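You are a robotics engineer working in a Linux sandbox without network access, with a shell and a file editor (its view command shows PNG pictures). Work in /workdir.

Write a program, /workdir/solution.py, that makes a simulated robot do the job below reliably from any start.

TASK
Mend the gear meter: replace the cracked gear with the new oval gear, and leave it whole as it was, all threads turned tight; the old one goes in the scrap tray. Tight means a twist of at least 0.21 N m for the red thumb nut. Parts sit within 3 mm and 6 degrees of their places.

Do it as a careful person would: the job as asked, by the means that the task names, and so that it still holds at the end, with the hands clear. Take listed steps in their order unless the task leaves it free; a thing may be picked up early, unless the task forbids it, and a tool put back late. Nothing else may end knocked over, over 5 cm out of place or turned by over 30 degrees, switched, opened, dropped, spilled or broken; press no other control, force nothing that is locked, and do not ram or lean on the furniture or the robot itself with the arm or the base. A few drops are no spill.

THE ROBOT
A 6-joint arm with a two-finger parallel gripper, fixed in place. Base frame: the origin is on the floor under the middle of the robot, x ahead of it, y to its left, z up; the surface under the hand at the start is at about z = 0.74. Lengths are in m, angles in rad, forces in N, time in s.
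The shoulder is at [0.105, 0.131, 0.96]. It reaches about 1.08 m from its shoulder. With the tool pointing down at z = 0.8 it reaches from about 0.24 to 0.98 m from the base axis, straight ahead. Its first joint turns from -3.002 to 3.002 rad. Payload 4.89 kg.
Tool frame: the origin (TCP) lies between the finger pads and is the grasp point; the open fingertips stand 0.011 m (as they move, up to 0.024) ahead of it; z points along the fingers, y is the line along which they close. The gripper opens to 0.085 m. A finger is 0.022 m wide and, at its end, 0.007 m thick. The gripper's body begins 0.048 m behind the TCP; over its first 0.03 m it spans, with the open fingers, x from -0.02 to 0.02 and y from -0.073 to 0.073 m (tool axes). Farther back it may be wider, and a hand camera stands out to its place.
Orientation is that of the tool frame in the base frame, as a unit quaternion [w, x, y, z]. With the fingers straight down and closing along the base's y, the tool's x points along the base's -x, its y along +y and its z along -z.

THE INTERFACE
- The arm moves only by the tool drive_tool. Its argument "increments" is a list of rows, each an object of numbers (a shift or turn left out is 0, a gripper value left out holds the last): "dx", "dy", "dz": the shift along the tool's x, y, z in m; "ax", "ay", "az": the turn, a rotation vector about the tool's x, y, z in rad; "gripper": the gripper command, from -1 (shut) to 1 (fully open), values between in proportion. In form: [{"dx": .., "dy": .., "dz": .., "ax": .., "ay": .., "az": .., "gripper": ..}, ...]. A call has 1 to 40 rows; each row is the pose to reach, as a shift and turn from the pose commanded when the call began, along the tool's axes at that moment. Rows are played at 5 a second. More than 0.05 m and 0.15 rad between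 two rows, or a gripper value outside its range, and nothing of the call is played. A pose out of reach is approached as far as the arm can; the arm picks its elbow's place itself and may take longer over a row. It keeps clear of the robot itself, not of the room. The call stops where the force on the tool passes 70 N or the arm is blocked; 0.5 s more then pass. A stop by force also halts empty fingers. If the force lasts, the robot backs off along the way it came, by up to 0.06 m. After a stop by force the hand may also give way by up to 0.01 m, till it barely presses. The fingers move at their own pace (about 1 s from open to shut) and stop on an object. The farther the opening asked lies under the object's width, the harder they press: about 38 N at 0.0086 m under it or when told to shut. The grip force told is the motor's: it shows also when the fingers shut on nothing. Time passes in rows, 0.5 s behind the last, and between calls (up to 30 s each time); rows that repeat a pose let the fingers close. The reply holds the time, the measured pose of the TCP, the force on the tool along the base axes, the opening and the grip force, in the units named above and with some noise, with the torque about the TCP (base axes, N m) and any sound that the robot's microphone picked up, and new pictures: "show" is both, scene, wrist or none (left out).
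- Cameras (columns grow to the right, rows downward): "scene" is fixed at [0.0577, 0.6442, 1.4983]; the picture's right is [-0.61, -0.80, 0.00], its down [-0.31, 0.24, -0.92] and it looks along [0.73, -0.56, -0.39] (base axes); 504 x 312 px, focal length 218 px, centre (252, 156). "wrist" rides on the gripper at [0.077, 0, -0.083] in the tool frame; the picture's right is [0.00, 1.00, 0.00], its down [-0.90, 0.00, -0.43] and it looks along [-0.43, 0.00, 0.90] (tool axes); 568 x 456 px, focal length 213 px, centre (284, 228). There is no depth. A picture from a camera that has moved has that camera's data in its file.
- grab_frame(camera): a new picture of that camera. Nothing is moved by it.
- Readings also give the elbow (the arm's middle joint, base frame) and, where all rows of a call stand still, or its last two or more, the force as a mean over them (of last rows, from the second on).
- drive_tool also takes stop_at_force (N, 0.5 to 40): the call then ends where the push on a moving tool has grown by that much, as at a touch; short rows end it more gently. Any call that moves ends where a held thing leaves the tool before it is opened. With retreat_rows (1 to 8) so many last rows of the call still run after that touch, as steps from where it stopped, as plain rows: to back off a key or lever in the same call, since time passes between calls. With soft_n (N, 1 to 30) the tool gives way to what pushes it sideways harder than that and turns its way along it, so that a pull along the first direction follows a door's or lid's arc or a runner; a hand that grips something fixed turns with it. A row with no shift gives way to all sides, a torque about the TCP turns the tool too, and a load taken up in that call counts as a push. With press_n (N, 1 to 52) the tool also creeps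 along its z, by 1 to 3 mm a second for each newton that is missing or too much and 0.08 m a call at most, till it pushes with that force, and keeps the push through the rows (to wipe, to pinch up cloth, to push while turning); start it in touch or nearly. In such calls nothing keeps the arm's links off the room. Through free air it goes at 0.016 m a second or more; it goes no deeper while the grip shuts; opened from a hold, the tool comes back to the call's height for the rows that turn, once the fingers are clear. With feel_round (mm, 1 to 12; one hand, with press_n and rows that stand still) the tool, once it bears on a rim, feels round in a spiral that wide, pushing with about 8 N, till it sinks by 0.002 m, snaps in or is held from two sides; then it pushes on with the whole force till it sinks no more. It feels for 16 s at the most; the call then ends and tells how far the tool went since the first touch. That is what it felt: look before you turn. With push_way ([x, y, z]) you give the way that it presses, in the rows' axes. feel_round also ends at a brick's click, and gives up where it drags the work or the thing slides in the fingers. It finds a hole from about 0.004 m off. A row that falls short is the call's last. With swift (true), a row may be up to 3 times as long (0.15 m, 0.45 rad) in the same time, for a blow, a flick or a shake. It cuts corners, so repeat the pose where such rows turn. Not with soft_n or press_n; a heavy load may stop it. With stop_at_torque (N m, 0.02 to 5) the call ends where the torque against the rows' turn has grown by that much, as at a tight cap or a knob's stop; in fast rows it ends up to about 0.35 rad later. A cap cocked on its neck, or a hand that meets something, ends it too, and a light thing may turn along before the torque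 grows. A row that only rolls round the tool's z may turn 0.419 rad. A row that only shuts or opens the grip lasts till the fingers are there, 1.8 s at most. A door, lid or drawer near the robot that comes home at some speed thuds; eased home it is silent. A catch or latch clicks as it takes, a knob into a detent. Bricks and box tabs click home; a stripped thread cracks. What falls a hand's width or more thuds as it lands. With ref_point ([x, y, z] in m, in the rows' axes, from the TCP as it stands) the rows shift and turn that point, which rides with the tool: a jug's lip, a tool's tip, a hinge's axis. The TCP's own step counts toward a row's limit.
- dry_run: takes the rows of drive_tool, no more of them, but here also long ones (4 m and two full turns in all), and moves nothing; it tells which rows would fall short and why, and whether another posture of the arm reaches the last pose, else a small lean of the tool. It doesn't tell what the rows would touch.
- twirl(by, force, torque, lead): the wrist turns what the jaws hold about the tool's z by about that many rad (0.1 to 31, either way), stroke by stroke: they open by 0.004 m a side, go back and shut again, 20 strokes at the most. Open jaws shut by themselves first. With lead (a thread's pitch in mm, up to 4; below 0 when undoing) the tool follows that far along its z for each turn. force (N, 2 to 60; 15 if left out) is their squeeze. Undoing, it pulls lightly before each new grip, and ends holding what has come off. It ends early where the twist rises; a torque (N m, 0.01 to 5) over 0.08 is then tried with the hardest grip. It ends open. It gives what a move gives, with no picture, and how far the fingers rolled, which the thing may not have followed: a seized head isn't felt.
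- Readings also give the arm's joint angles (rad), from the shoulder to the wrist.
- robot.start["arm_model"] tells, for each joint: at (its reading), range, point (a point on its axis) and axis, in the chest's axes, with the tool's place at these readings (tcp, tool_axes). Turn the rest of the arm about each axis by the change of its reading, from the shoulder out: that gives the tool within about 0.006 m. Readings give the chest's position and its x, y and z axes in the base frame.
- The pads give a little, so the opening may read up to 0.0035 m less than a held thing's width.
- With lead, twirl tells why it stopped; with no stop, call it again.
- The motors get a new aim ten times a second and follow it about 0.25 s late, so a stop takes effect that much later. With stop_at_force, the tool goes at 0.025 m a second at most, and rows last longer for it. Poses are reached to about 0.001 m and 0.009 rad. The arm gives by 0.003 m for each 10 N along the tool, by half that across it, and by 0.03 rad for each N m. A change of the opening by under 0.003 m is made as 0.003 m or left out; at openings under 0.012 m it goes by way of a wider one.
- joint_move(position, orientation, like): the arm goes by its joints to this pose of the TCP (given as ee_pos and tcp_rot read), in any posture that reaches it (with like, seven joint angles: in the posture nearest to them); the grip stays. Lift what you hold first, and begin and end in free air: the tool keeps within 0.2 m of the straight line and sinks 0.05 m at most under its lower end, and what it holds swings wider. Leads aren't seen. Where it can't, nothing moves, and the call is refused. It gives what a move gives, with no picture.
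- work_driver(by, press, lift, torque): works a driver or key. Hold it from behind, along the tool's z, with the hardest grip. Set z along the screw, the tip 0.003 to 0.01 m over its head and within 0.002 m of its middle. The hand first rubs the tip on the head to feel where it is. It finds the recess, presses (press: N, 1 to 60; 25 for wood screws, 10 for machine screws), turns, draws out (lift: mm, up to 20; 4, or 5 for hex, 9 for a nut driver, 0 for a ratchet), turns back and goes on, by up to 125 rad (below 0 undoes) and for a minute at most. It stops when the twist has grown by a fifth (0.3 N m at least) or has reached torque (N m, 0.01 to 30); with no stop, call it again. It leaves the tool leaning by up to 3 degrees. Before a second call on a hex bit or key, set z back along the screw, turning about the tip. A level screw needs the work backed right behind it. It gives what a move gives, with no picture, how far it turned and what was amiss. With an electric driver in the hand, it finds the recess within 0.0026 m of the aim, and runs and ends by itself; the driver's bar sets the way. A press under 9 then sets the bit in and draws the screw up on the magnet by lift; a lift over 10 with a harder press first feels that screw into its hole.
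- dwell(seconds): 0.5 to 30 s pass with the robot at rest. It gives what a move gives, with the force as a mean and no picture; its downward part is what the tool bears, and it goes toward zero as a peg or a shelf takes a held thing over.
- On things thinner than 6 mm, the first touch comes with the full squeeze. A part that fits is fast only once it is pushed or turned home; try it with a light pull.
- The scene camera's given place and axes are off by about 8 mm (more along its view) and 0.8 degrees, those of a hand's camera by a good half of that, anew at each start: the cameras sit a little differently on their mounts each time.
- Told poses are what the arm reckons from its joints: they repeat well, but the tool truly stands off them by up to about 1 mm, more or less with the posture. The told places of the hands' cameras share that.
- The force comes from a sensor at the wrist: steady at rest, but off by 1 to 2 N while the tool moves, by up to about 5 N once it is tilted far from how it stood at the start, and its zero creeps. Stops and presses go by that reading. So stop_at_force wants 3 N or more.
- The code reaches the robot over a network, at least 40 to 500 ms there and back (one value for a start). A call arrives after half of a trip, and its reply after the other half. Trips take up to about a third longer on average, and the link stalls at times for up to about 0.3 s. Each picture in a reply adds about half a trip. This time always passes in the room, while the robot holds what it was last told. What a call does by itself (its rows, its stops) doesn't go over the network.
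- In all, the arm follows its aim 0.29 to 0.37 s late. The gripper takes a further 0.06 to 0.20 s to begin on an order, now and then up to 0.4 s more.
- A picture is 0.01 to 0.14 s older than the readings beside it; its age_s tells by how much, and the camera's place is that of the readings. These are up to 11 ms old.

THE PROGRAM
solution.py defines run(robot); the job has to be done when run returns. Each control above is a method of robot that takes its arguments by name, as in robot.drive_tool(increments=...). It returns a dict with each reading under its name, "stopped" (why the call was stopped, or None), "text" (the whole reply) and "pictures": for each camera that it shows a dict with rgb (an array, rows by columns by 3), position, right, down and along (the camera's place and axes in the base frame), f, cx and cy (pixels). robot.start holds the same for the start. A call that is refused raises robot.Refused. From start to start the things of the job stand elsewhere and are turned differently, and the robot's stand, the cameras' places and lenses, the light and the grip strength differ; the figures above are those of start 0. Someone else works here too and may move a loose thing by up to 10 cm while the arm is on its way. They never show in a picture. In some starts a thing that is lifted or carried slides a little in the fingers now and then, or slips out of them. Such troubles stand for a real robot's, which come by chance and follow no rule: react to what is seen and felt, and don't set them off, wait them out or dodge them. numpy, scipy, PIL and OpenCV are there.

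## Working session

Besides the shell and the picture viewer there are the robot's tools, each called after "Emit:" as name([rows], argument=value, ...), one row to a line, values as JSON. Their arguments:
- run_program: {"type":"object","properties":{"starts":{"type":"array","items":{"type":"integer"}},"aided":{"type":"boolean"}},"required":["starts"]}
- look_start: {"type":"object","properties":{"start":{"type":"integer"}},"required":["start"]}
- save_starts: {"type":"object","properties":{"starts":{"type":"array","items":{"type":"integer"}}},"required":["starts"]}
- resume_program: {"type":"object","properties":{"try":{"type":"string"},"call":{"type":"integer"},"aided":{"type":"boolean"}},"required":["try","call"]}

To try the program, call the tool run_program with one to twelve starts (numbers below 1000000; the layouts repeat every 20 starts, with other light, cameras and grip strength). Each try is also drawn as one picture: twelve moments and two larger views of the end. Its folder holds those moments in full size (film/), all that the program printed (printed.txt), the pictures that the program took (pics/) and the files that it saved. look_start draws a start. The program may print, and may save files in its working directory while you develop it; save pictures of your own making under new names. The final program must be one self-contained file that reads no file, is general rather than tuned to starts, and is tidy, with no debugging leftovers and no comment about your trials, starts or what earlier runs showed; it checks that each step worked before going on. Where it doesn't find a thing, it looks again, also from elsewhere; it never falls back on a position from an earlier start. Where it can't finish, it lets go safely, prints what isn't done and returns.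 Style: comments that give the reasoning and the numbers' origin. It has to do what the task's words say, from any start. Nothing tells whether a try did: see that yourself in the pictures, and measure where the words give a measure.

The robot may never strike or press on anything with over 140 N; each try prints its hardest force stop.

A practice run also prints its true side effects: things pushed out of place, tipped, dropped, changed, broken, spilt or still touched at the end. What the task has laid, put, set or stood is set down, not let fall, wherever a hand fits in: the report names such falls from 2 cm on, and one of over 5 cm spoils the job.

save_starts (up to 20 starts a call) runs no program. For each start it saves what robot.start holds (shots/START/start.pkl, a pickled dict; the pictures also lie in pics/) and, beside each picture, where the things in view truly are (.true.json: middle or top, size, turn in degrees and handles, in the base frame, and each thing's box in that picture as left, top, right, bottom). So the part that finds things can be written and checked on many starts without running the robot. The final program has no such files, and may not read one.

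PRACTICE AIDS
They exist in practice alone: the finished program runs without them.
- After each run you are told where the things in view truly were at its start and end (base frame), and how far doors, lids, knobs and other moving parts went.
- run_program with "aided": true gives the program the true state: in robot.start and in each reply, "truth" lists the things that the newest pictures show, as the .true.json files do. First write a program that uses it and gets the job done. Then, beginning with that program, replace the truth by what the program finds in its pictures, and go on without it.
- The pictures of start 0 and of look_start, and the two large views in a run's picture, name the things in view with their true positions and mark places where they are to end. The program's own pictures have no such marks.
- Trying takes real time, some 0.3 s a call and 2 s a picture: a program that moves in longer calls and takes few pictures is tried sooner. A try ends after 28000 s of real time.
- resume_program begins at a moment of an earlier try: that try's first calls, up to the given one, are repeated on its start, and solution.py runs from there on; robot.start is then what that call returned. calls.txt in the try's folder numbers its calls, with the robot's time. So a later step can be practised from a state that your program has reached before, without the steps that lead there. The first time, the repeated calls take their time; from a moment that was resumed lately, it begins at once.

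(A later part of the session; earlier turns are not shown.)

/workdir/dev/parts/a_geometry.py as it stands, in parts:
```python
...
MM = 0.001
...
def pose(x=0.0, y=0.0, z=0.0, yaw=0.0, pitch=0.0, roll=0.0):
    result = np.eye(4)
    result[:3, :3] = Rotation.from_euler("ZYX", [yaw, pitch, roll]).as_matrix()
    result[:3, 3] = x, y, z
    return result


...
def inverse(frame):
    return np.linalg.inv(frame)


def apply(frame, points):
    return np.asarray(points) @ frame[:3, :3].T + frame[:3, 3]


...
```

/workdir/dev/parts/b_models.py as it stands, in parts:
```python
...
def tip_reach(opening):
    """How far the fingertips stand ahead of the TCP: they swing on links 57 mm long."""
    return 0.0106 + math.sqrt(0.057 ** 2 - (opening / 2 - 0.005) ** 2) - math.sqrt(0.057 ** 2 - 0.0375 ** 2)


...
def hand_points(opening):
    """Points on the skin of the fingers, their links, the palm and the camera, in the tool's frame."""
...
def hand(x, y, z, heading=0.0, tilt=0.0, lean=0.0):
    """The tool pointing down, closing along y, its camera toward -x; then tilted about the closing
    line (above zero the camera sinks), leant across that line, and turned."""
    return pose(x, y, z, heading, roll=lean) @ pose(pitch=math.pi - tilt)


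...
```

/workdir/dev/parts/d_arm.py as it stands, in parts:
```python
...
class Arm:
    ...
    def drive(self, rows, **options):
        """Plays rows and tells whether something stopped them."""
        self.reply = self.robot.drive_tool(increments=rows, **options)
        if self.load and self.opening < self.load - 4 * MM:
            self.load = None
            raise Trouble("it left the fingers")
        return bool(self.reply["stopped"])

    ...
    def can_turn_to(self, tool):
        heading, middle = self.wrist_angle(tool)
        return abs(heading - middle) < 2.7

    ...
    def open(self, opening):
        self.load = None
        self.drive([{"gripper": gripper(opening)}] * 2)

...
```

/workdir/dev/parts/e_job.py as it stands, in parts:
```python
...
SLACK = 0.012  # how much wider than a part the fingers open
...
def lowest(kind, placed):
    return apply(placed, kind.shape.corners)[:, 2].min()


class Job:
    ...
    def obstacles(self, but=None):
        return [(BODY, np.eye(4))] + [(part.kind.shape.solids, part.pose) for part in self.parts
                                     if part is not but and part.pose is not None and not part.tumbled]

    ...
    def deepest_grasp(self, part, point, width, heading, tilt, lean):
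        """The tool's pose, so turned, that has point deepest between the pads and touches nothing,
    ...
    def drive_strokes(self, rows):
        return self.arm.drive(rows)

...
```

```bash
cd /workdir && head -330 dev/parts/e_job.py
```

```text
# ---------------------------------------------------------------- the job

BENCH_HEIGHT = 0.74
QUARTER = math.pi / 2
SLACK = 0.012  # how much wider than a part the fingers open
TIGHT = 0.30  # N m: 0.21 is asked; the rest covers the sensor's noise and the thread's own drag
PITCH, TURNS_ON_STUD = 1.25 * MM, 6
NUT_SEAT, NUT_LOOSE = 70 * MM, 77.8 * MM  # the nut's foot when tight, and resting on the thread's start
STROKE = 1.2  # rad, half to each side: farther round, the fingers would meet the counter head
CAMERA_UP, CAMERA_DOWN = math.radians(-55), math.radians(30)  # tilts at which the hand just clears the bench
# Camera places (x, y, z, heading) in the meter's frame. Opposite headings and wide shifts let the
# camera's mounting error be told from the meter's own pose.
OVERVIEWS = [(0.05, -0.19, 0.34, QUARTER), (-0.2, -0.02, 0.34, QUARTER), (0.12, -0.02, 0.34, QUARTER)]
CLOSE_UPS = [(0.03, 0.0, 0.21, math.pi), (0.0, -0.03, 0.21, QUARTER), (-0.02, 0.06, 0.24, 0.0),
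             (-0.02, -0.08, 0.22, 0.0), (-0.04, 0.0, 0.21, 0.0)]
FAR_VIEWS = [(-0.25, -0.22, 0.34, QUARTER), (0.3, -0.2, 0.34, QUARTER)]


class Part:
    """A loose thing: where it was last seen, where it belongs, and where to lay it meanwhile."""

    def __init__(self, name, kind, seat=None, wish=(0.0, -0.2)):
        self.name, self.kind, self.seat, self.wish = name, kind, seat, wish
        self.pose = seat  # None until it has been seen
        self.sure = seat is not None  # it sits on the meter, where nobody moves it
        self.tumbled = False  # it may lie anyhow
        self.held = None  # its pose in the tool's frame
        self.misses = 0  # grasps that failed since it was last taken


def is_upright(placed):
    return placed[2, 2] > 0.9999


def lowest(kind, placed):
    return apply(placed, kind.shape.corners)[:, 2].min()


class Job:
    def __init__(self, robot):
        self.arm = Arm(robot)
        self.nuts = [Part(f"{name} nut", NUT, pose(side * STUD_X * MM, 0, NUT_SEAT), (side * 0.035, -0.205))
                     for name, side in (("left", -1), ("right", 1))]
        # Each plate leaves in a direction of its own, so that none is carried over another.
        self.plates = [Part("counter head", COUNTER, pose(z=0.064), (-0.135, -0.125)),
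                       Part("bearing cover", COVER, pose(z=0.050), (0.135, -0.125)),
                       Part("sealing plate", SEALING, pose(z=0.042), (0.0, -0.125))]
        self.old, self.new = Part("cracked gear", OLD_GEAR), Part("new gear", NEW_GEAR)
        self.rotor, self.tray = Part("magnet rotor", ROTOR), Part("scrap tray", SCRAP_TRAY)
        self.parts = self.nuts + self.plates + [self.old, self.new, self.rotor, self.tray]
        self.spot = None  # where the next part to be laid down goes

    # ------------------------------------------------------------ finding things

    def obstacles(self, but=None):
        return [(BODY, np.eye(4))] + [(part.kind.shape.solids, part.pose) for part in self.parts
                                     if part is not but and part.pose is not None and not part.tumbled]

    def screened(self, view, but):
        for solids, placed in self.obstacles(but):
            view.screen(solids, placed)
        return view

    def find_meter(self):
        """Looks over the bench, from other directions if need be, and makes the meter the work frame."""
        arm = self.arm
        azimuth = math.atan2(arm.reply["ee_pos"][1], arm.reply["ee_pos"][0])
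        for turn, radius in ((0, 0.55), (0.45, 0.55), (-0.45, 0.55), (0, 0.68), (0.9, 0.55), (-0.9, 0.55),
                             (1.4, 0.55), (-1.4, 0.55)):
            arm.frame = pose(z=BENCH_HEIGHT, yaw=azimuth + turn - QUARTER)
            view = arm.look_from(0, radius, 0.42, QUARTER)
            rough = search(METER, [view], pose(0, radius + 0.05), 0.35, False)
            if rough is None or rough.match < 0.4 or rough.colour < 0.7:
                continue
            # The leaflet shows the meter too; a picture of it fails from a second side.
            view = arm.look_from(rough.pose[0, 3], rough.pose[1, 3] - 0.03, 0.34, QUARTER)
            close = search(METER, [view], rough.pose, 0.04, False)
            if close is not None and close.match > 0.5 and close.colour > 0.7:
                facing = pose(yaw=0 if close.pose[:2, 1] @ close.pose[:2, 3] > 0 else math.pi)
                arm.frame = arm.frame @ pose(*close.pose[:2, 3], 0, yaw_of(close.pose)) @ facing
                self.plates[0].pose = self.plates[0].seat = self.plates[0].seat @ facing
                return facing
        raise Failure("the meter isn't in sight")

    def calibrate(self, facing):
        """Fits the camera's mounting error and the meter's pose together, over eight pictures."""
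        arm = self.arm
        views = [arm.look_from(*place) for place in OVERVIEWS + CLOSE_UPS]

        def place(view, values):
            return inverse(view.camera @ twist(values[:6])) @ pose(*values[6:8], 0, values[8]) @ facing

        values, merit = fit(METER.shape, views, place, [5 * MM] * 3 + [0.01] * 3 + [8 * MM, 8 * MM, 0.03],
                            (14, 12, 10, 8, 6, 5, 3, 2, 1.5, 1, 1, 1))
        if merit.mean() < 0.55:
            raise Failure("the pictures of the meter don't agree")
        shift = pose(*values[6:8], 0, values[8])
        arm.mount, arm.frame = twist(values[:6]), arm.frame @ shift
        for view in views:
            view.camera = inverse(shift) @ view.camera @ arm.mount
        overviews = [self.screened(view, None) for view in views[:len(OVERVIEWS)]]
        for part in (self.tray, self.new):
            part.pose = self.sight(part, overviews, np.eye(4), 0.42)

    def sight(self, part, views, near, radius):
        """The part's pose if these views show it beyond doubt, else None."""
        kind = part.kind
        seen = search(kind, views, near, radius, part.tumbled)
        # True sightings match by 0.6 to 0.9; chance ones less, or only on a few edges.
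        if seen is None or seen.match < 0.55 or seen.colour < 0.55 or seen.evidence < 0.06 * len(kind.shape.points) * len(views):
            return None
        placed = seen.pose
        if kind is SEALING and placed[2, 2] < 0:  # both of its faces are alike
            placed = placed @ pose(z=kind.height, roll=math.pi)
        return self.levelled(part, views, placed)

    def levelled(self, part, views, placed):
        """A part that is upright within what the fit can tell is fitted again as level; and if that
        puts it within 2.5 mm of the bench, again as standing on it."""
        kind = part.kind
        if placed[2, 2] < math.cos(0.05 if kind.plate else 0.2):
            return placed
        level = pose(*(apply(placed, kind.middle) - kind.middle), yaw_of(placed))
        level = Sighting(kind, views, level, LEVEL).pose
        if abs(level[2, 3]) < 2.5 * MM:
            level = Sighting(kind, views, pose(*level[:2, 3], 0, yaw_of(level)), FLAT).pose
        return level

    def views_of(self, part, places):
        return [self.screened(self.arm.look_from(*place), part) for place in places]

    def look_at(self, part):
        """Pictures from over its last known place: from four sides if it has tumbled."""
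        x, y, _ = apply(part.pose, part.kind.middle)
        if part.tumbled:  # the hand comes no nearer to the leaflet at the back than the part is
            return self.views_of(part, [(x + dx, min(y + dy, max(y, 0.08)), z) for dx, dy, z in (
                (-0.08, -0.06, 0.27), (0.03, -0.07, 0.27), (0.02, 0.05, 0.27), (-0.04, 0.0, 0.24))])
        return self.views_of(part, [(x, y, 0.21), (x - 0.07, y - 0.02, 0.21)])

    def find(self, part):
        """Locates a part from close by: first where it was, then lying anyhow, then all over the bench."""
        searches = 0
        for _ in range(10):
            if part.pose is not None:
                views = self.look_at(part)
                before, found = part.pose, self.sight(part, views, part.pose, 0.16 if part.tumbled else 0.12)
                if found is not None:
                    moved = np.linalg.norm((apply(found, part.kind.middle) - apply(before, part.kind.middle))[:2])
                    centred = moved < (0.04 if part.tumbled else 0.02)
                    part.pose, part.tumbled = found, not is_upright(found)
                    if centred:
                        return views
                    continue
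                if not part.tumbled and part is not self.tray:
                    part.tumbled = True
                    continue
            if searches == 2:
                break
            places = OVERVIEWS + FAR_VIEWS if searches else OVERVIEWS
            seen = search(part.kind, self.views_of(part, places), np.eye(4), 0.45, part.tumbled)
            part.pose, searches = seen and seen.pose, searches + 1
        raise Failure(f"the {part.name} isn't to be found")

    def choose_spot(self, wish, half_length, half_width):
        """The bare piece of bench of this size that is nearest to wish, in front of the meter."""
        cell = 2 * MM
        xs, ys = np.meshgrid(np.arange(-0.45, 0.5, cell), np.arange(-0.4, 0.0, cell))
        bare = np.zeros(xs.shape, np.uint8)
        for place in OVERVIEWS[:1] + FAR_VIEWS:
            bare |= bare_bench(self.arm.look_from(*place), xs, ys).astype(np.uint8)
            for solids, placed in self.obstacles():  # the cover is hard to tell from the bench
                corners = apply(placed, np.concatenate([solid.corners for solid in solids]))[:, :2]
                cv2.fillConvexPoly(bare, cv2.convexHull(((corners - (xs[0, 0], ys[0, 0])) / cell).astype(np.int32)), 0)
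            box = np.ones((2 * round(half_width / cell) + 1, 2 * round(half_length / cell) + 1))
            free = (cv2.erode(bare, box, borderValue=0) > 0) & (ys < -0.06 - half_width)
            if free.any():
                best = np.where(free, np.hypot(xs - wish[0], ys - wish[1]), np.inf).argmin()
                return np.array([xs.flat[best], ys.flat[best]])
        raise Failure("there is no room on the bench")

    # ------------------------------------------------------------ taking hold

    def closing_lines(self, part):
        """Every grip of the part as it lies: its point, the direction across and its width."""
        turn = part.pose[:3, :3]
        for point, axis, width in part.kind.grips:
            if axis != "round":
                across = [turn[:, "xyz".index(axis)]]
            elif abs(turn[2, 2]) > 0.8:  # the nut's own turn means nothing
                first = np.cross(turn[:, 2], (1, 0, 0) if part.kind is NUT else turn[:, 0])
                across = [Rotation.from_rotvec(turn[:, 2] * math.radians(angle)).apply(first)
                          for angle in (0, 30, -30, 60, -60, 90)]
            else:
                across = [np.cross(turn[:, 2], (0, 0, 1))]
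            for line in across:
                yield apply(part.pose, point), line / np.linalg.norm(line), width

    def deepest_grasp(self, part, point, width, heading, tilt, lean):
        """The tool's pose, so turned, that has point deepest between the pads and touches nothing,
        whether the fingers are open or shut; None if there is none."""
        turned = hand(*point, heading, tilt, lean)
        if not self.arm.can_turn_to(turned):
            return None
        spread, shut = hand_points(width + SLACK), hand_points(width + 3 * MM)
        checks = [(solids, inverse(placed), np.r_[spread, hand_points(width)], 0.8 * MM)
                  for solids, placed in self.obstacles(part)]
        checks.append((part.kind.shape.solids, inverse(part.pose), shut, 0.8 * MM if not part.kind.plate else -4 * MM))
        for aside in (0, -5, 5, -9, 9):
            for depth in np.arange(14, 2.9, -0.5):
                grasp = turned @ pose(aside * MM, 0, depth * MM - tip_reach(width))
                if apply(grasp, np.r_[spread, hand_points(width)])[:, 2].min() > 1.2 * MM and all(
                        solid.depth(apply(back @ grasp, points)).max() < -gap
                        for solids, back, points, gap in checks for solid in solids):
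                    return grasp
        return None

    def plan_grasp(self, part):
        """The plainest grasp from above that has room; after a miss, the next one."""
        found = []
        for tilt in np.radians((0, -20, 20, -40)):
            for point, across, width in self.closing_lines(part):
                if abs(across[2]) > 0.72:
                    continue
                # Of the two ways round, first the one with the camera to the left or toward the robot.
                for line in sorted((across, -across), key=lambda line: line[0] - line[1]):
                    lean = np.clip(math.asin(line[2]), -0.45, 0.45)
                    grasp = self.deepest_grasp(part, point, width, math.atan2(-line[0], line[1]), tilt, lean)
                    if grasp is not None:
                        found.append((grasp, width))
                        break
                if len(found) > part.misses // 2:
                    return found[-1]
        if not found:
            raise Failure(f"the fingers have no room at the {part.name}")
        return found[part.misses // 2 % len(found)]

    def take(self, part, grasp, width, views=()):
        """Comes in along the fingers, after a last look whether the part is still there, and grips."""
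        arm, kind = self.arm, part.kind
        top = apply(inverse(grasp) @ part.pose, kind.shape.corners)[:, 2].min()
        hover = grasp @ pose(z=-min(tip_reach(width) - top + 0.01, 0.045))
        arm.travel(hover, opening=width + SLACK, within=0.4 * MM)
        if views:
            view = self.screened(arm.look(), part)
            now = Sighting(kind, [view], part.pose, FLAT)
            if now.match < 0.4 or np.linalg.norm((now.pose - part.pose)[:3, 3]) > 4 * MM:
                raise Trouble("it has been moved")
            if is_upright(part.pose):
                better = self.levelled(part, [*views, view], part.pose)
                grasp, part.pose = pose(*(better - part.pose)[:3, 3]) @ grasp, better
        part.misses += 1
        part.tumbled, part.sure = True, False  # from here on, a mishap may leave it anyhow
        if arm.feel(grasp, 6) and arm.miss(grasp)[0] > 3 * MM:
            raise Trouble("the fingers met something")
        arm.close_on(width)
        part.held = inverse(arm.tool) @ part.pose
        if is_upright(part.pose):  # the pads centre it, and square a plate
            part.held[1, 3] = 0
            squared = wrap(yaw_of(pose(pitch=math.pi) @ part.held), math.pi if kind.plate else 2 * math.pi)
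            if kind.plate or kind is NUT:
                part.held = part.held @ pose(yaw=-squared)

    def clearance(self, start, end):
        """How high a part's underside must go on this way: 14 mm over the studs, or over the other parts."""
        line = np.linspace(start[:2, 3], end[:2, 3], 30)
        return STUD_TOP * MM + 0.014 if (np.abs(line) < (0.155, 0.085)).all(1).any() else 0.045

    def carry(self, part, goal):
        """Lifts the part, feeling for a catch while it may be on a stud, and takes it to above goal."""
        arm = self.arm
        under = lowest(part.kind, arm.tool @ part.held)
        height = self.clearance(arm.tool, goal)
        if height > under:
            if under > 0.02 and arm.feel(pose(z=max(STUD_TOP * MM - under, 0) + 0.004) @ arm.tool, 12):
                raise Trouble("it is caught")
            arm.move(pose(z=height - lowest(part.kind, arm.tool @ part.held)) @ arm.tool)
        part.misses = 0
        arm.move(pose(z=max(height - lowest(part.kind, goal @ part.held), 0)) @ goal)

    def release(self, part):
        """Opens, and draws the fingers back along themselves."""
        arm = self.arm
        part.pose, part.held = arm.tool @ part.held, None
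        arm.open(arm.opening + SLACK)
        arm.move(arm.tool @ pose(z=-0.035))

    def lower(self, part, goal):
        """Goes down to goal, where the part should bear, feeling its way for the last 14 mm and 10 beyond."""
        self.arm.move(pose(z=0.014) @ goal)
        if not self.arm.feel(pose(z=-0.01) @ goal, 5):
            raise Trouble("it found nothing to stand on")

    def resting(self, part, turned, spot, floor=0.0):
        """The tool's pose, so turned, that has the part on the floor with its middle at spot."""
        placed = turned @ part.held
        return pose(*(spot - apply(placed, part.kind.middle)[:2]), floor - lowest(part.kind, placed)) @ turned

    def lay_down(self, part, spot):
        """Sets the part down in the best lie that the hand's tilt allows: upright if it can, else
        on its side with its top toward +x, which is where turning it up begins."""
        top = pose(pitch=math.pi)[:3, :3] @ part.held[:3, 2]  # its top's direction if the tool is vertical
        plain = top[2] > 0.999
        if abs(top[1]) > 0.7:  # a plate pinched by its faces: leant by 35 degrees, it tips onto its underside
            turned = hand(0, 0, 0, lean=math.copysign(0.6, top[1]))
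        else:
            angle = math.atan2(top[0], top[2])
            lies = [0, math.pi] if part.kind.plate else [0, QUARTER, -QUARTER, math.pi]
            lie = next((lie for lie in lies if CAMERA_UP < wrap(angle - lie) < CAMERA_DOWN + 0.2), angle)
            turned = hand(0, 0, 0, math.pi if lie == -QUARTER else 0, min(wrap(angle - lie), CAMERA_DOWN))
        goal = self.resting(part, turned, spot)
        self.carry(part, goal)
        self.lower(part, goal)
        plain = plain and self.arm.miss(goal)[0] < 6 * MM
        self.release(part)
        part.tumbled = not plain
        if plain:
            part.pose = pose(*part.pose[:2, 3], 0, yaw_of(part.pose))
        return plain

    # ------------------------------------------------------------ putting a tumbled part right

    def put_right(self, part, views):
        """One step toward upright: to a roomy spot and along x first, then over, grasp by grasp."""
        kind, placed = part.kind, part.pose
        middle, inverted = apply(placed, kind.middle), placed[2, 2] < -0.9
        # The direction in which the hand's body will lie: along a plate, or the way a toppled part points.
        way = (1, 0) if inverted and kind is NUT else placed[:2, 0] * np.sign(placed[0, 0]) if inverted else placed[:2, 2]
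        heading = math.atan2(way[1], way[0])
```

```bash
cd /workdir && tail -n +331 dev/parts/e_job.py; cat dev/build.py dev/harness.py; cat /tmp/t10.py
```

```text
        ready = self.spot is not None and np.linalg.norm(middle[:2] - self.spot) < 0.03 and abs(heading) < 0.5
        if ready and (inverted or (not kind.plate and abs(placed[2, 2]) < 0.5)):
            across = np.array([-math.sin(heading), math.cos(heading), 0])
            grips = [grip for grip in self.closing_lines(part) if abs(grip[1] @ across) > 0.95]
            for point, _, width in sorted(grips, key=lambda grip: -round(grip[0][0], 2)):
                grasp = self.deepest_grasp(part, point, width, heading, CAMERA_UP, 0)
                if grasp is not None:
                    self.take(part, grasp, width, views)
                    return self.turn_over(part, point) if kind.plate else self.lay_down(part, self.spot)
        self.spot = self.choose_spot((0.2, -0.23), 0.14, 0.07)
        self.take(part, *self.plan_grasp(part), views)
        self.lay_down(part, self.spot)

    def turn_over(self, part, point):
        """Swings a plate, held near one end, by 120 degrees until its far end bears on the bench,
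        then lowers the near end round that: the plate pivots between the pads and ends upright."""
        arm, steep = self.arm, math.radians(60)
        pivot = apply(inverse(arm.tool), point)
        goal = self.resting(part, hand(0, 0, 0, tilt=CAMERA_UP + math.pi - steep), self.spot)
        arm.move(pose(z=0.11) @ arm.tool)
        arm.move(pose(z=0.03) @ goal)
        self.lower(part, goal)
        corners = apply(arm.tool @ part.held, part.kind.shape.corners)
        foot, gripped = corners[corners[:, 2].argmin()] * (1, 0, 1), apply(arm.tool, pivot)
        waypoints = []
        for share in np.linspace(0, 1, 25)[1:]:
            at = foot + apply(pose(pitch=-steep * share), gripped - foot) - (0, 0, 2 * MM)
            waypoints.append(hand(*at, tilt=(CAMERA_UP + math.pi - steep) * (1 - share ** 2)) @ pose(*-pivot))
        arm.drive(arm.rows_through(waypoints), stop_at_force=30)
        self.release(part)
        part.pose = pose(*self.spot)

    # ------------------------------------------------------------ moving a part to where it is wanted

    def bring(self, part, deliver, prepare=None, upright=True):
        """Finds the part, takes it and hands it to deliver, again and again if it gets away."""
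        for _ in range(20):
            try:
                target = prepare() if prepare else None
                views = () if part.sure else self.find(part)
                if upright and not is_upright(part.pose):
                    self.put_right(part, views)
                    continue
                self.take(part, *self.plan_grasp(part), views)
                if deliver(part, target):
                    return
            except Trouble as trouble:
                print(f"{part.name}: {trouble}; looking again")
                self.let_go(part)
        raise Failure(f"the {part.name} keeps getting away")

    def let_go(self, part):
        """Frees the hand after a mishap: what it still holds is first lowered until it bears."""
        arm = self.arm
        try:
            if arm.load and part.held is not None:
                under = lowest(part.kind, arm.tool @ part.held)
                arm.feel(pose(z=-under - 0.01) @ arm.tool, 5)
        except Trouble:
            pass
        if part.held is not None:
            part.pose, part.held = arm.tool @ part.held, None
        arm.open(arm.opening + SLACK)
        arm.feel(arm.tool @ pose(z=-0.035), 15)

    def take_off(self, part):
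        """From the meter to the bench."""
        half = part.kind.size[:2] / 2 + (0.015, 0.028)  # room for the fingers
        self.bring(part, self.lay_down, lambda: self.choose_spot(part.wish, *half))

    def check_hold(self, part):
        """Looks at the part between the fingers, where it may have slid or swung in the pads' plane.
        A change is taken over where it is larger than the fit's scatter for a part of that size."""
        arm, kind = self.arm, part.kind
        view, tool = arm.look(), arm.tool
        pivot = pose(*apply(part.held, kind.middle))

        def changed(x, z, swing):
            return pivot @ pose(x, 0, z, pitch=swing) @ inverse(pivot) @ part.held

        guesses = [(0, z, swing) for z in (0, -5 * MM, 5 * MM) for swing in (0, -0.12, 0.12)]
        guesses += [(x, 0, 0) for x in (-5 * MM, 5 * MM)]
        seen = max((Sighting(kind, [view], tool @ changed(*guess), (4 * MM, 0.5 * MM, 4 * MM, 0.01, 0.1, 0.01), tool)
                    for guess in guesses), key=lambda sighting: sighting.match)
        x, _, z, _, swing, _ = untwist(inverse(pivot) @ inverse(tool) @ seen.pose @ inverse(part.held) @ pivot)
        scatter = (1.3 * MM, 1.5 * MM, 0.02) if kind.plate else (3.5 * MM, 3 * MM, 0.12)
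        part.held = changed(*(value * (abs(value) > limit) for value, limit in zip((x, z, swing), scatter)))
        return seen.match > 0.42

    def thread_on(self, part, seat):
        """Lowers the held part over its studs or shaft and lets go, if it goes most of the way down."""
        arm, kind = self.arm, part.kind
        mouth = (POCKET_TOP if kind in (NEW_GEAR, ROTOR) else STUD_TOP) * MM - seat[2, 3]
        if kind is not COUNTER and abs(wrap(heading_of(seat @ inverse(part.held)))) > QUARTER:
            part.held = part.held @ pose(yaw=math.pi)  # it fits either way round
        goal = seat @ inverse(part.held)
        if goal[2, 2] > -0.99 or abs(wrap(heading_of(goal), math.pi)) > 0.6:
            return False
        self.carry(part, goal)
        if not self.check_hold(part):
            return False
        goal = seat @ inverse(part.held)
        arm.move(pose(z=mouth + 5 * MM) @ goal, within=0.3 * MM)
        arm.feel(pose(z=-4 * MM) @ goal, 6)
        if arm.tool[2, 3] - goal[2, 3] > max(mouth - 3.5 * MM, 0) or arm.tool[2, 3] - goal[2, 3] > 6 * MM:
            arm.drive([{}] * 5, press_n=10, feel_round=4)
        if arm.tool[2, 3] - goal[2, 3] > min(mouth - 3.5 * MM, 8 * MM):
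            return False
        self.release(part)
        return True

    def seated(self, part, seat):
        """Looks whether the part sits at seat; if so, it notes by how much it is turned."""
        part.pose, part.tumbled = seat, False
        seen = Sighting(part.kind, self.look_at(part), seat, LEVEL if not part.kind.plate else FREE)
        off = untwist(inverse(seat) @ seen.pose)
        part.sure = seen.match > 0.42 and np.linalg.norm(off[:3]) < 3.5 * MM and np.linalg.norm(off[3:5]) < 0.05
        part.tumbled = not part.sure
        if part.sure and not part.kind.plate:
            part.pose = seat @ pose(yaw=off[5])
        return part.sure

    def put_on(self, part, seat):
        """From the bench to the meter. A part that won't go on is laid down and taken afresh."""
        def deliver(part, _):
            spot = part.pose[:2, 3] if part.pose[2, 3] < MM and part.pose[1, 3] < -0.11 else None
            if self.thread_on(part, seat):
                return self.seated(part, seat)
            print(f"{part.name}: it won't go on as it is held; taking it afresh")
            self.lay_down(part, room if spot is None else spot)
            return False

        room = self.choose_spot(part.wish, *(part.kind.size[:2] / 2 + (0.015, 0.028)))
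        self.bring(part, deliver)

    # ------------------------------------------------------------ the gears

    def identify_gears(self):
        """Tells the cracked brown gear from the blue rotor, and notes how the two mesh."""
        view = self.arm.look_from(-0.01, 0, 0.2)
        meshes = [(pose(side * SHAFT_X * MM, 0, POCKET_FLOOR * MM, yaw),
                   pose(-side * SHAFT_X * MM, 0, POCKET_FLOOR * MM, yaw + QUARTER))
                  for side in (-1, 1) for yaw in (0, QUARTER)]
        sightings = [[Sighting(kind, [view], seat, FLAT) for kind, seat in zip((OLD_GEAR, ROTOR), mesh)]
                     for mesh in meshes]
        best = np.argmax([old.evidence + rotor.evidence for old, rotor in sightings])
        if sightings[best][0].colour < 0.6:
            raise Failure("the cracked gear isn't in its pocket")
        for part, seat in zip((self.old, self.rotor), meshes[best]):
            part.pose, part.seat, part.sure = seat, seat, True
        self.new.seat = self.old.seat

    def scrap(self):
        """Sets the cracked gear down in the middle of the tray, and looks that it lies there."""
        arm, tray = self.arm, self.tray

        def deliver(part, _):
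            turned = hand(0, 0, 0, wrap(yaw_of(tray.pose), math.pi))
            for _ in range(3):
                goal = self.resting(part, turned, tray.pose[:2, 3], 4 * MM)
                self.carry(part, goal)
                now = self.sight(tray, [arm.look()], tray.pose, 0.12)
                if now is None or np.linalg.norm((now - tray.pose)[:2, 3]) < 0.008:
                    break
                tray.pose = now
            self.lower(part, goal)
            self.release(part)
            part.tumbled = False
            self.find(part)
            return (np.abs(apply(inverse(tray.pose) @ part.pose, part.kind.middle)) < (0.05, 0.035, 0.03)).all()

        self.bring(self.old, deliver, lambda: self.find(tray), upright=False)

    def true_up(self, part):
        """Turns a gear on its shaft until it is within 3.5 degrees of its place in the mesh."""
        for _ in range(4):
            if not self.seated(part, part.seat):
                self.put_on(part, part.seat)
            error = yaw_of(inverse(part.seat) @ part.pose)
            if abs(error) < 0.06:
                return
            grasp = hand(*part.seat[:2, 3], (POCKET_TOP + 2) * MM + tip_reach(0.0128), error / 2)
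            try:
                self.take(part, grasp, 0.0128)
                self.arm.feel(hand(*grasp[:3, 3], -error / 2), 8)
                self.release(part)
            except Trouble:
                self.let_go(part)
        raise Failure(f"the {part.name} stays out of mesh")

    # ------------------------------------------------------------ the nuts

    def go_to_nut(self, nut, foot, heading):
        """Puts the open fingers round the nut, their tips level with the underside of its head."""
        goal = hand(nut.seat[0, 3], 0, foot + 5.5 * MM + tip_reach(0.028), heading)
        self.arm.travel(pose(z=0.014) @ goal, opening=0.034, within=0.3 * MM)
        if self.arm.feel(goal, 6):
            raise Failure(f"the fingers don't get round the {nut.name}")
        self.arm.move(goal, within=0.4 * MM)

    def strokes(self, count, way, squeeze):
        """Grips, turns (way +1 is clockwise from above), opens and goes back, following the thread."""
        rise = way * PITCH * STROKE / (2 * math.pi)
        for first in range(0, count, 3):
            rows = []
            for stroke in range(min(3, count - first)):
                rows.append({"dz": stroke * rise, "gripper": gripper(squeeze)})
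                rows += [{"dz": (stroke + i / 3) * rise, "az": way * STROKE * i / 3} for i in (1, 2, 3, 3)]
                rows.append({**rows[-1], "gripper": gripper(0.034)})
                rows += [{"dz": (stroke + 1) * rise, "az": way * STROKE * i / 3} for i in (2, 1, 0, 0)]
            if self.drive_strokes(rows):
                raise Failure("the hand was stopped while turning a nut")

    def drive_strokes(self, rows):
        return self.arm.drive(rows)

    def unscrew(self, nut):
        """Turns the nut off its thread; a light pull then tells whether it is free."""
        arm = self.arm
        self.go_to_nut(nut, NUT_SEAT, -STROKE / 2)
        self.strokes(3, -1, 0.018)
        self.strokes(math.ceil(TURNS_ON_STUD * 2 * math.pi / STROKE) - 2, -1, 0.024)
        for _ in range(10):
            level = arm.tool
            arm.drive([{"gripper": -1}] * 2)
            fast = arm.feel(pose(z=3 * MM) @ level, 5)
            arm.move(level)
            arm.open(0.034)
            if not fast:
                nut.pose = pose(nut.seat[0, 3], 0, NUT_LOOSE)
                return
            self.strokes(4, -1, 0.018)
        raise Failure(f"the {nut.name} doesn't come off")

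    def tighten(self, nut):
        """Runs the nut down with a light grip, which slips before any harm, then pulls it up in
        small steps while reading the twist; that rises by 0.4 N m per rad once the nut bears."""
        arm = self.arm
        self.go_to_nut(nut, NUT_LOOSE, STROKE / 2)
        self.strokes(math.floor(TURNS_ON_STUD * 2 * math.pi / STROKE) - 1, 1, 0.024)
        start, best, slipping = hand(nut.seat[0, 3], 0, NUT_SEAT + 5.5 * MM + tip_reach(0.028), STROKE / 2), 0, 0
        for _ in range(14):
            arm.move(start, within=0.5 * MM)
            zero = np.mean([arm.twist_reading([{}]) for _ in range(2)])
            arm.drive([{"gripper": -1}] * 2)
            turned = twisting = 0
            while turned < STROKE - 0.05 and twisting < TIGHT:
                step = min(0.3 if max(twisting, best) < 0.14 else 0.12, STROKE - turned)
                twisting, turned = arm.twist_reading([{"az": step}]) - zero, turned + step
                best = max(best, twisting)
                print('   twist', round(turned,2), round(twisting,3), arm.reply['force'], arm.opening)
            arm.open(0.034)
            slipping += best > 0.25  # a weak grip may slip before TIGHT; that is still tight enough
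            if best >= TIGHT or slipping == 2:
                print(f"{nut.name}: tightened to {best:.2f} N m")
                arm.move(arm.tool @ pose(z=-0.03))
                if not self.seated(nut, nut.seat):
                    raise Failure(f"the {nut.name} is tight but doesn't sit down")
                return
        raise Failure(f"the {nut.name} doesn't get tight")

    # ------------------------------------------------------------ all in order

    def steps(self):
        yield "find the meter", lambda: self.calibrate(self.find_meter())
        for nut in self.nuts:
            yield f"unscrew the {nut.name}", lambda nut=nut: (self.unscrew(nut), self.take_off(nut))
        for plate in self.plates:
            yield f"take off the {plate.name}", lambda plate=plate: self.take_off(plate)
        yield "put the cracked gear in the scrap tray", lambda: (self.identify_gears(), self.scrap())
        yield "fit the new gear", lambda: (self.put_on(self.new, self.new.seat), self.true_up(self.rotor),
                                           self.true_up(self.new))
        for plate in self.plates[::-1]:
            yield f"put back the {plate.name}", lambda plate=plate: self.put_on(plate, plate.seat)
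        for nut in self.nuts:
            yield f"screw on the {nut.name}", lambda nut=nut: (
                self.put_on(nut, pose(nut.seat[0, 3], 0, NUT_LOOSE)), self.tighten(nut))

    def withdraw(self):
        """Sets down whatever is still held and raises the open hand."""
        arm = self.arm
        for part in self.parts:
            if part.held is not None:
                self.let_go(part)
        if arm.opening < 0.03:
            arm.open(0.034)
        arm.move(pose(z=max(0.22 - arm.tool[2, 3], 0)) @ arm.tool)


def run(robot):
    job = Job(robot)
    steps = list(job.steps())
    try:
        while steps:
            steps[0][1]()
            print("done:", steps.pop(0)[0])
    except (Failure, Trouble, robot.Refused) as reason:
        print(f"Stopped, because {reason}. Not done: {'; '.join(name for name, _ in steps)}.")
    try:
        job.withdraw()
    except (Trouble, robot.Refused) as reason:
        print(f"The hand could not withdraw fully: {reason}.")
import sys
src=''.join(open(f'/workdir/dev/parts/{f}.py').read() for f in ('a_geometry','b_models','c_vision','d_arm','e_job'))
if len(sys.argv)>1:
    code=open(sys.argv[1]).read() if sys.argv[1]!='dev' else ''
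    src+=open('/workdir/dev/harness.py').read().replace('%CFG%',repr({'code':code}))
open('/workdir/solution.py','w').write(src); compile(src,'solution.py','exec'); print(len(src.split('\n')),'lines')


# ======== DEV HARNESS ========
import os,sys,pickle,contextlib,traceback,time
_run=run
CFG=%CFG%
class Proxy:
    def __init__(s,r): s.r=r; s.start=r.start; s.Refused=r.Refused; s.n=0; s.log=[]; s.job=None; s.hook=None
    def drive_tool(s,**kw):
        if s.hook: kw=s.hook(kw) or kw
        rep=s.r.drive_tool(**kw); s.n+=1; s.t=rep['time']
        f=sys._getframe(2); names=[]
        while f and len(names)<4:
            if f.f_code.co_name not in('<listcomp>','<lambda>','drive'): names.append(f.f_code.co_name)
            f=f.f_back
        a=s.job.arm; w,x,y,z=rep['tcp_rot']; T=inverse(a.frame)@twist(np.r_[rep['ee_pos'],Rotation.from_quat([x,y,z,w]).as_rotvec()])
        s.trace.write(f"{s.n} {rep['time']:.0f} {'<'.join(names)} {(T[:3,3]*1000).round(1).tolist()} h{math.degrees(heading_of(T)):.0f} F{rep['force']} w{rep['gripper_width']*1000:.1f} {(rep['stopped'] or '')[:60]}{' PIC%d'%len(s.log) if kw.get('show') else ''}\n"); s.trace.flush()
        if kw.get('feel_round'): print('   feel:',[l for l in rep['text'].split('\n')][0][:250])
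        if kw.get('show'): s.log.append(('<'.join(names),{k:v for k,v in rep.items() if k!='text'}))
        snd=[l for l in rep['text'].split('\n') if 'sound' in l or 'microphone' in l]
        if snd: print('   ',s.n,snd[0][:80])
        return rep
def fmt(T,kind):
    return f"{(apply(T,kind.middle)*1000).round(1).tolist()} yaw {math.degrees(yaw_of(T)):.1f} tilt {math.degrees(math.acos(np.clip(T[2,2],-1,1))):.0f}"
def run(robot):
    global search
    P=Proxy(robot); P.trace=open('trace.txt','w'); P.t=0
    seed=int(os.getcwd().split('start')[-1]); rng=np.random.default_rng(seed)
    init=Job.__init__
    def i2(s,r): init(s,r); P.job=s
    Job.__init__=i2
    s0=search
    def s2(kind,views,near,radius,tumbled):
        r=s0(kind,views,near,radius,tumbled)
        print('   ',P.n,'search',kind.colour,len(views),'T' if tumbled else '',None if r is None else fmt(r.pose,kind)+' m%.2f c%.2f e%.3f'%(r.match,r.colour,r.evidence/len(views)/len(kind.shape.points)))
        return r
    search=s2
    ch=Job.check_hold
    def ch2(s,part):
        b=part.held; r=ch(s,part); d=untwist(inverse(b)@part.held)
        if np.abs(d).max()>1e-6 or not r: print('   ',P.n,'hold',part.name,r,(d*1000).round(1))
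        return r
    Job.check_hold=ch2
    exec(CFG.get('code',''),globals(),dict(P=P,rng=rng,seed=seed))
    with open('out.txt','w',buffering=1) as f, contextlib.redirect_stdout(f):
        try: _run(P)
        except Exception: traceback.print_exc(file=f)
        print('END',P.n,P.t)
    a=P.job.arm
    pickle.dump(dict(log=P.log,frame=a.frame,mount=a.mount,white=a.white),open('log2.pkl','wb'))
import sys; sys.path.insert(0,'/workdir')
from solution import *
import pickle,time
np.set_printoptions(suppress=True,precision=1)
class R: start=pickle.load(open('/workdir/shots/0/start.pkl','rb'))
J=Job(R); J.arm.frame=pose(0.67,0.14,0.74,-QUARTER)
def rep(p):
    t=time.time(); g,w=J.plan_grasp(p); print(p.name,g[:3,3]*1000,'tip',round((g[2,3]-tip_reach(w))*1000,1),'h',round(math.degrees(heading_of(g))),g[:3,2],w,round(time.time()-t,2))
for n in J.nuts: n.pose=pose(n.seat[0,3],0,NUT_LOOSE); rep(n); n.pose=pose(*n.wish); rep(n)
for p in J.plates: rep(p); p.pose=pose(*p.wish); rep(p)
J.old.pose=pose(-.0155,0,.026); J.rotor.pose=pose(.0155,0,.026,QUARTER); rep(J.old)
for y in (0,1,2,3): J.new.pose=pose(-.07,.08,0,y); rep(J.new)
n=J.nuts[0]
for T in (pose(0.2,-.23,.0138,0,QUARTER),pose(0.2,-.23,.0144,0,math.pi),pose(0.03,-.041,.0065)):
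    n.pose=T; rep(n)
    if T[0,3]>.1: print('  tilted',J.deepest_grasp(n,apply(T,[0,0,.01]),.0275,0,CAMERA_UP,0)[:3,3]*1000)
J.new.pose=pose(0.25,-.28,.0115,QUARTER,0,QUARTER); rep(J.new); print(J.new.pose[:3,2],J.deepest_grasp(J.new,apply(J.new.pose,[0,0,.025]),.0128,0,CAMERA_UP,0)[:3,3]*1000)
J.new.pose=None; n.pose=None
for p in J.plates[:2]:
    p.pose=pose(0.2,-.23,p.kind.height,0,0,math.pi); rep(p)
    for pt,_,w in J.closing_lines(p):
        if pt[0]>0.22 and abs(_[1])>.9: print('  tilted',J.deepest_grasp(p,pt,w,0,CAMERA_UP,0)[:3,3]*1000)
    p.pose=pose(0.0,-.08,p.kind.size[1]/2,0,0,QUARTER); rep(p); p.pose=None
```

```bash
cd /workdir && python3 - <<'E'
import re
p='dev/parts/e_job.py'; s=open(p).read()
old=s[s.index('    def deepest_grasp'):s.index('    def plan_grasp')]
new='''    def deepest_grasp(self, part, point, width, heading, tilt, lean):
        """The tool's pose, so turned, that has point deepest between the pads and touches nothing,
        whether the fingers are open or shut; None if there is none. The fingertips stay above the
        part's lowest point, so that it can be set down again."""
        turned = hand(*point, heading, tilt, lean)
        if not self.arm.can_turn_to(turned):
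            return None
        skin = np.r_[hand_points(width + SLACK), hand_points(width)]
        checks = [(solids, inverse(placed), skin, 1.2 * MM) for solids, placed in self.obstacles(part)]
        # Only the pads may touch the part itself, and they shift a tumbled plate as they close.
        checks.append((part.kind.shape.solids, inverse(part.pose), hand_points(width + 3 * MM),
                       -4 * MM if part.kind.plate else 0.8 * MM))
        floor = max(lowest(part.kind, part.pose), 0) + 1.4 * MM
        for aside in (0, -5, 5, -9, 9):
            for depth in np.arange(14, 1.9, -0.5):
                grasp = turned @ pose(aside * MM, 0, depth * MM - tip_reach(width))
                if apply(grasp, skin)[:, 2].min() > floor and all(
                        solid.depth(apply(back @ grasp, points)).max() < -gap
                        for solids, back, points, gap in checks for solid in solids):
                    return grasp
        return None

'''
s=s.replace(old,new)
s=s.replace('''            if self.drive_strokes(rows):''','''            if self.arm.drive(rows):''').replace('''    def drive_strokes(self, rows):
        return self.arm.drive(rows)

''','')
open(p,'w').write(s)
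E
python3 dev/build.py && python3 /tmp/t10.py
```

```text
1257 lines
left nut [-45.    0.  103.3] tip 79.3 h 0 [ 0.  0. -1.] 0.0275 0.0
left nut [ -35.  -205.    25.5] tip 1.5 h 0 [ 0.  0. -1.] 0.0275 0.0
right nut [ 45.    0.  103.3] tip 79.3 h 0 [ 0.  0. -1.] 0.0275 0.0
right nut [  35.  -205.    25.5] tip 1.5 h 0 [ 0.  0. -1.] 0.0275 0.0
counter head [-0.   0.  87.6] tip 65.5 h 0 [ 0.  0. -1.] 0.044 0.0
counter head [-135.  -125.    23.6] tip 1.5 h 0 [ 0.  0. -1.] 0.044 0.0
bearing cover [-0.   0.  72.2] tip 51.5 h 0 [ 0.  0. -1.] 0.052000000000000005 0.0
bearing cover [ 135.  -125.    22.2] tip 1.5 h 0 [ 0.  0. -1.] 0.052000000000000005 0.0
sealing plate [-0.   0.  63.3] tip 43.5 h 0 [ 0.  0. -1.] 0.056 0.0
sealing plate [  -0.  -125.    21.3] tip 1.5 h 0 [ 0.  0. -1.] 0.056 0.0
cracked gear [-15.5   0.   68.2] tip 43.5 h 0 [ 0.  0. -1.] 0.0128 0.0
new gear [-70.   80.   41.7] tip 17.0 h 0 [ 0.  0. -1.] 0.0128 0.01
new gear [-70.   80.   41.7] tip 17.0 h 57 [ 0.  0. -1.] 0.0128 0.01
new gear [-70.   80.   41.7] tip 17.0 h 115 [-0.  0. -1.] 0.0128 0.01
new gear [-70.   80.   41.7] tip 17.0 h -8 [ 0. -0. -1.] 0.0128 0.01
left nut [ 210.  -230.    25.8] tip 1.8 h 0 [ 0.  0. -1.] 0.0275 0.0
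  tilted [ 225.2 -230.    24.4]
left nut [ 200.  -230.    25.9] tip 1.9 h 0 [ 0.  0. -1.] 0.0275 0.0
  tilted [ 212.9 -230.    24.4]Traceback (most recent call last):
  File "/tmp/t10.py", line 15, in <module>
    n.pose=T; rep(n)
              ~~~^^^
  File "/tmp/t10.py", line 8, in rep
    t=time.time(); g,w=J.plan_grasp(p); print(p.name,g[:3,3]*1000,'tip',round((g[2,3]-tip_reach(w))*1000,1),'h',round(math.degrees(heading_of(g))),g[:3,2],w,round(time.time()-t,2))
                       ~~~~~~~~~~~~^^^
  File "/workdir/solution.py", line 863, in plan_grasp
    raise Failure(f"the fingers have no room at the {part.name}")
solution.Failure: the fingers have no room at the left nut
```

```bash
cd /workdir && sed -i 's/,pose(0.03,-.041,.0065)):/):/' /tmp/t10.py && python3 /tmp/t10.py | tail -12; python3 dev/build.py dev
```

```text
left nut [ 210.  -230.    25.8] tip 1.8 h 0 [ 0.  0. -1.] 0.0275 0.0
  tilted [ 225.2 -230.    24.4]
left nut [ 200.  -230.    25.9] tip 1.9 h 0 [ 0.  0. -1.] 0.0275 0.0
  tilted [ 212.9 -230.    24.4]
new gear [ 280.  -280.    26.2] tip 1.5 h 0 [ 0. -0. -1.] 0.0128 0.01
[ 1. -0.  0.] [ 290.3 -280.    28.3]
counter head [ 200.  -230.    23.6] tip 1.5 h 0 [ 0. -0. -1.] 0.044 0.0
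  tilted [ 248.5 -230.    24.3]
counter head [ -0. -90.  47.] tip 22.5 h 0 [ 0. -0. -1.] 0.02 0.0
bearing cover [ 200.  -230.    22.2] tip 1.5 h 0 [ 0. -0. -1.] 0.052000000000000005 0.0
  tilted [ 236.4 -230.    22.5]
bearing cover [ -0.  -87.   56.6] tip 32.0 h 0 [ 0. -0. -1.] 0.014 0.0
1307 lines
```

Emit:
run_program(starts=[101,102])

```text
start 101: the program ran to its end; ended at 716 s after 317 calls; force stops 0; side effects: none; picture: runs/014_start101/film.png
truly, at the start (base frame, m): oval gear middle [0.585, 0.055, 0.755], turned -89.0 degrees; sealing plate middle [0.72, -0.06, 0.786], turned -90.0 degrees; bearing cover middle [0.72, -0.06, 0.797], turned -90.0 degrees; counter head middle [0.72, -0.06, 0.814], turned -90.0 degrees; red thumb nut middle [0.72, -0.015, 0.818], turned -90.0 degrees; red thumb nut middle [0.72, -0.105, 0.818], turned -90.0 degrees; scrap tray top [0.77, -0.275, 0.744], turned -90.0 degrees; scrap tray middle [0.77, -0.275, 0.751], turned -90.0 degrees; red lead middle [0.651, -0.492, 0.743]; red plug middle [0.758, -0.46, 0.746], turned -90.0 degrees
truly, at the end (base frame, m): red plug middle [0.758, -0.524, 0.746], turned -90.0 degrees; blue plug middle [0.76, -0.58, 0.746], turned -90.0 degrees; red plug middle [0.758, -0.46, 0.746], turned -90.0 degrees; blue plug middle [0.76, -0.644, 0.746], turned -90.0 degrees; red lead middle [0.651, -0.492, 0.743]; blue lead middle [0.652, -0.612, 0.743]; scrap tray middle [0.77, -0.275, 0.751], turned -90.0 degrees; wiring chart middle [1.031, -0.79, 0.873], turned -90.0 degrees; gear meter leaflet middle [0.957, -0.167, 0.873], turned -88.0 degrees

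start 102: the program ran to its end; ended at 737 s after 327 calls; force stops 0; side effects: none; picture: runs/014_start102/film.png
truly, at the start (base frame, m): oval gear middle [0.58, 0.163, 0.759], turned -51.0 degrees; sealing plate middle [0.62, -0.06, 0.786], turned -90.0 degrees; bearing cover middle [0.62, -0.06, 0.797], turned -90.0 degrees; counter head middle [0.62, -0.06, 0.814], turned -90.0 degrees; red thumb nut middle [0.62, -0.015, 0.818], turned -90.0 degrees; red thumb nut middle [0.62, -0.105, 0.818], turned -90.0 degrees; scrap tray top [0.67, -0.275, 0.744], turned -90.0 degrees; spanner middle [0.36, 0.095, 0.744], turned -87.0 degrees; green spares tray middle [0.556, 0.177, 0.745], turned -85.0 degrees
truly, at the end (base frame, m): sealing plate middle [0.619, -0.06, 0.786], turned -90.0 degrees; bearing cover middle [0.62, -0.06, 0.797], turned -90.0 degrees; counter head middle [0.62, -0.06, 0.814], turned -90.0 degrees; red thumb nut middle [0.414, -0.025, 0.748], turned 5.0 degrees; red thumb nut middle [0.414, -0.094, 0.748], turned -3.0 degrees; cracked gear middle [0.669, -0.275, 0.759], turned -89.0 degrees; scrap tray top [0.67, -0.275, 0.744], turned -90.0 degrees; spanner middle [0.36, 0.095, 0.744], turned -87.0 degrees; green spares tray middle [0.556, 0.177, 0.745], turned -85.0 degrees; scrap tray middle [0.67, -0.275, 0.751], turned -90.0 degrees
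```

```bash
cd /workdir && for s in 101 102; do cat runs/014_start$s/out.txt; echo; done; tail -12 runs/014_start102/trace.txt
```

```text
    2 search red 1  [-283.2, 674.2, 42.8] yaw 27.5 tilt 0 m0.67 c0.91 e0.164
    4 search red 1  [-282.4, 676.7, 43.4] yaw 27.7 tilt 0 m0.67 c1.00 e0.145
    20 search red 3  [215.1, 50.1, 11.9] yaw 179.9 tilt 0 m0.67 c1.00 e0.163
    20 search white 3  [-114.0, -135.1, 19.2] yaw 1.5 tilt 0 m0.58 c0.84 e0.075
done: find the meter
left nut: it is caught; looking again
    89 search red 4 T [52.5, -0.4, 77.3] yaw 145.1 tilt 0 m0.78 c0.92 e0.102
    93 search red 2  [164.8, 18.9, 8.8] yaw 173.0 tilt 0 m0.39 c1.00 e0.014
    101 search red 4 T [157.1, 33.8, 26.3] yaw -81.1 tilt 70 m0.54 c1.00 e0.070
    107 search red 3 T [399.6, 38.1, 8.1] yaw 47.4 tilt 48 m0.79 c0.99 e0.125
left nut: the arm doesn't reach there; looking again
left nut: the arm doesn't reach there; looking again
left nut: the arm doesn't reach there; looking again
left nut: the arm doesn't reach there; looking again
left nut: the arm doesn't reach there; looking again
left nut: the arm doesn't reach there; looking again
left nut: the arm doesn't reach there; looking again
left nut: the arm doesn't reach there; looking again
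left nut: the arm doesn't reach there; looking again
left nut: the arm doesn't reach there; looking again
left nut: the arm doesn't reach there; looking again
left nut: the arm doesn't reach there; looking again
left nut: the arm doesn't reach there; looking again
left nut: the arm doesn't reach there; looking again
left nut: the arm doesn't reach there; looking again
left nut: the arm doesn't reach there; looking again
left nut: the arm doesn't reach there; looking again
left nut: the arm doesn't reach there; looking again
left nut: the arm doesn't reach there; looking again
Stopped, because the left nut keeps getting away. Not done: unscrew the left nut; unscrew the right nut; take off the counter head; take off the bearing cover; take off the sealing plate; put the cracked gear in the scrap tray; fit the new gear; put back the sealing plate; put back the bearing cover; put back the counter head; screw on the left nut; screw on the right nut.
END 317 715.7

    2 search red 1  [307.3, 540.1, 43.0] yaw -23.9 tilt 0 m0.69 c0.96 e0.175
    4 search red 1  [313.8, 538.0, 42.9] yaw -24.1 tilt 0 m0.72 c1.00 e0.168
    20 search red 3  [214.8, 49.7, 11.2] yaw 0.1 tilt 0 m0.74 c1.00 e0.197
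    20 search white 3  [-222.6, -39.7, 19.5] yaw 39.3 tilt 0 m0.81 c0.79 e0.156
done: find the meter
done: unscrew the left nut
done: unscrew the right nut
done: take off the counter head
done: take off the bearing cover
done: take off the sealing plate
    151 search red 2  [215.0, 50.0, 12.5] yaw 180.0 tilt 0 m0.70 c1.00 e0.133
    160 search red 1  [215.0, 49.7, 14.5] yaw 0.0 tilt 0 m0.67 c1.00 e0.128
    169 search brown 2  [215.2, 49.0, 19.3] yaw 0.0 tilt 0 m0.72 c0.95 e0.108
done: put the cracked gear in the scrap tray
    175 search white 2  [-222.4, -39.4, 18.4] yaw -138.6 tilt 0 m0.71 c0.90 e0.106
done: fit the new gear
    210 search green 2  [134.4, -226.2, 4.4] yaw -179.8 tilt 0 m0.83 c1.00 e0.237
done: put back the sealing plate
    237 search grey 2  [134.0, -125.9, 9.2] yaw -180.0 tilt 0 m0.82 c1.00 e0.193
done: put back the bearing cover
    264 search dark 2  [-135.9, -167.2, 11.3] yaw 0.3 tilt 0 m0.81 c1.00 e0.221
done: put back the counter head
    290 search red 2  [33.1, -206.6, 9.5] yaw 111.0 tilt 0 m0.80 c1.00 e0.138
    294 search red 2  [-35.0, -206.2, 8.4] yaw -97.9 tilt 0 m0.83 c1.00 e0.130
    298 search red 2  [33.2, -206.5, 9.4] yaw 160.6 tilt 0 m0.81 c1.00 e0.141
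    302 search red 2  [-35.2, -206.2, 8.2] yaw 111.0 tilt 0 m0.84 c1.00 e0.130
    306 search red 2  [32.8, -206.5, 10.4] yaw 11.5 tilt 0 m0.80 c1.00 e0.135
    310 search red 2  [-35.0, -206.3, 9.1] yaw 113.4 tilt 0 m0.84 c1.00 e0.131
    314 search red 2  [33.3, -206.4, 9.5] yaw -126.7 tilt 0 m0.79 c1.00 e0.133
    318 search red 2  [-34.9, -206.1, 8.5] yaw 171.8 tilt 0 m0.82 c1.00 e0.126
    322 search red 2  [33.2, -206.4, 9.5] yaw -96.4 tilt 0 m0.80 c1.00 e0.136
    326 search red 2  [-35.1, -206.1, 8.2] yaw 111.3 tilt 0 m0.83 c1.00 e0.129
Stopped, because the left nut isn't to be found. Not done: screw on the left nut; screw on the right nut.
END 327 737.2

316 722 look<look_from<views_of<look_at [111.4, -206.2, 127.7] h0 F[0.1, 0.0, 0.0] w85.1  PIC68
317 723 move<travel<look_from<views_of [41.4, -226.2, 127.3] h-0 F[0.3, -0.5, -0.2] w85.1 
318 724 look<look_from<views_of<look_at [41.6, -226.2, 127.2] h-0 F[0.1, -0.8, -0.1] w85.1  PIC69
319 726 move<travel<look_from<views_of [41.5, -205.1, 127.0] h0 F[-0.2, -0.2, -0.3] w85.1 
320 727 look<look_from<views_of<look_at [41.5, -205.2, 126.9] h0 F[-0.3, -0.3, -0.4] w85.1  PIC70
321 728 move<travel<look_from<views_of [-27.7, -227.5, 126.8] h0 F[0.4, -0.6, -0.1] w85.1 
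322 729 look<look_from<views_of<look_at [-27.5, -227.4, 126.8] h0 F[0.3, -0.7, 0.0] w85.1  PIC71
323 732 move<travel<look_from<views_of [111.0, -205.8, 126.8] h0 F[0.1, -0.2, 0.1] w85.1 
324 732 look<look_from<views_of<look_at [111.0, -205.8, 126.9] h0 F[0.1, -0.1, 0.0] w85.1  PIC72
325 734 move<travel<look_from<views_of [41.1, -225.9, 127.0] h-0 F[0.3, -0.5, -0.3] w85.1 
326 735 look<look_from<views_of<look_at [41.3, -225.8, 127.0] h-0 F[0.4, -0.7, -0.3] w85.1  PIC73
327 737 move<withdraw<run<run [40.7, -226.3, 219.9] h-0 F[0.1, -1.0, -0.7] w85.1 
```

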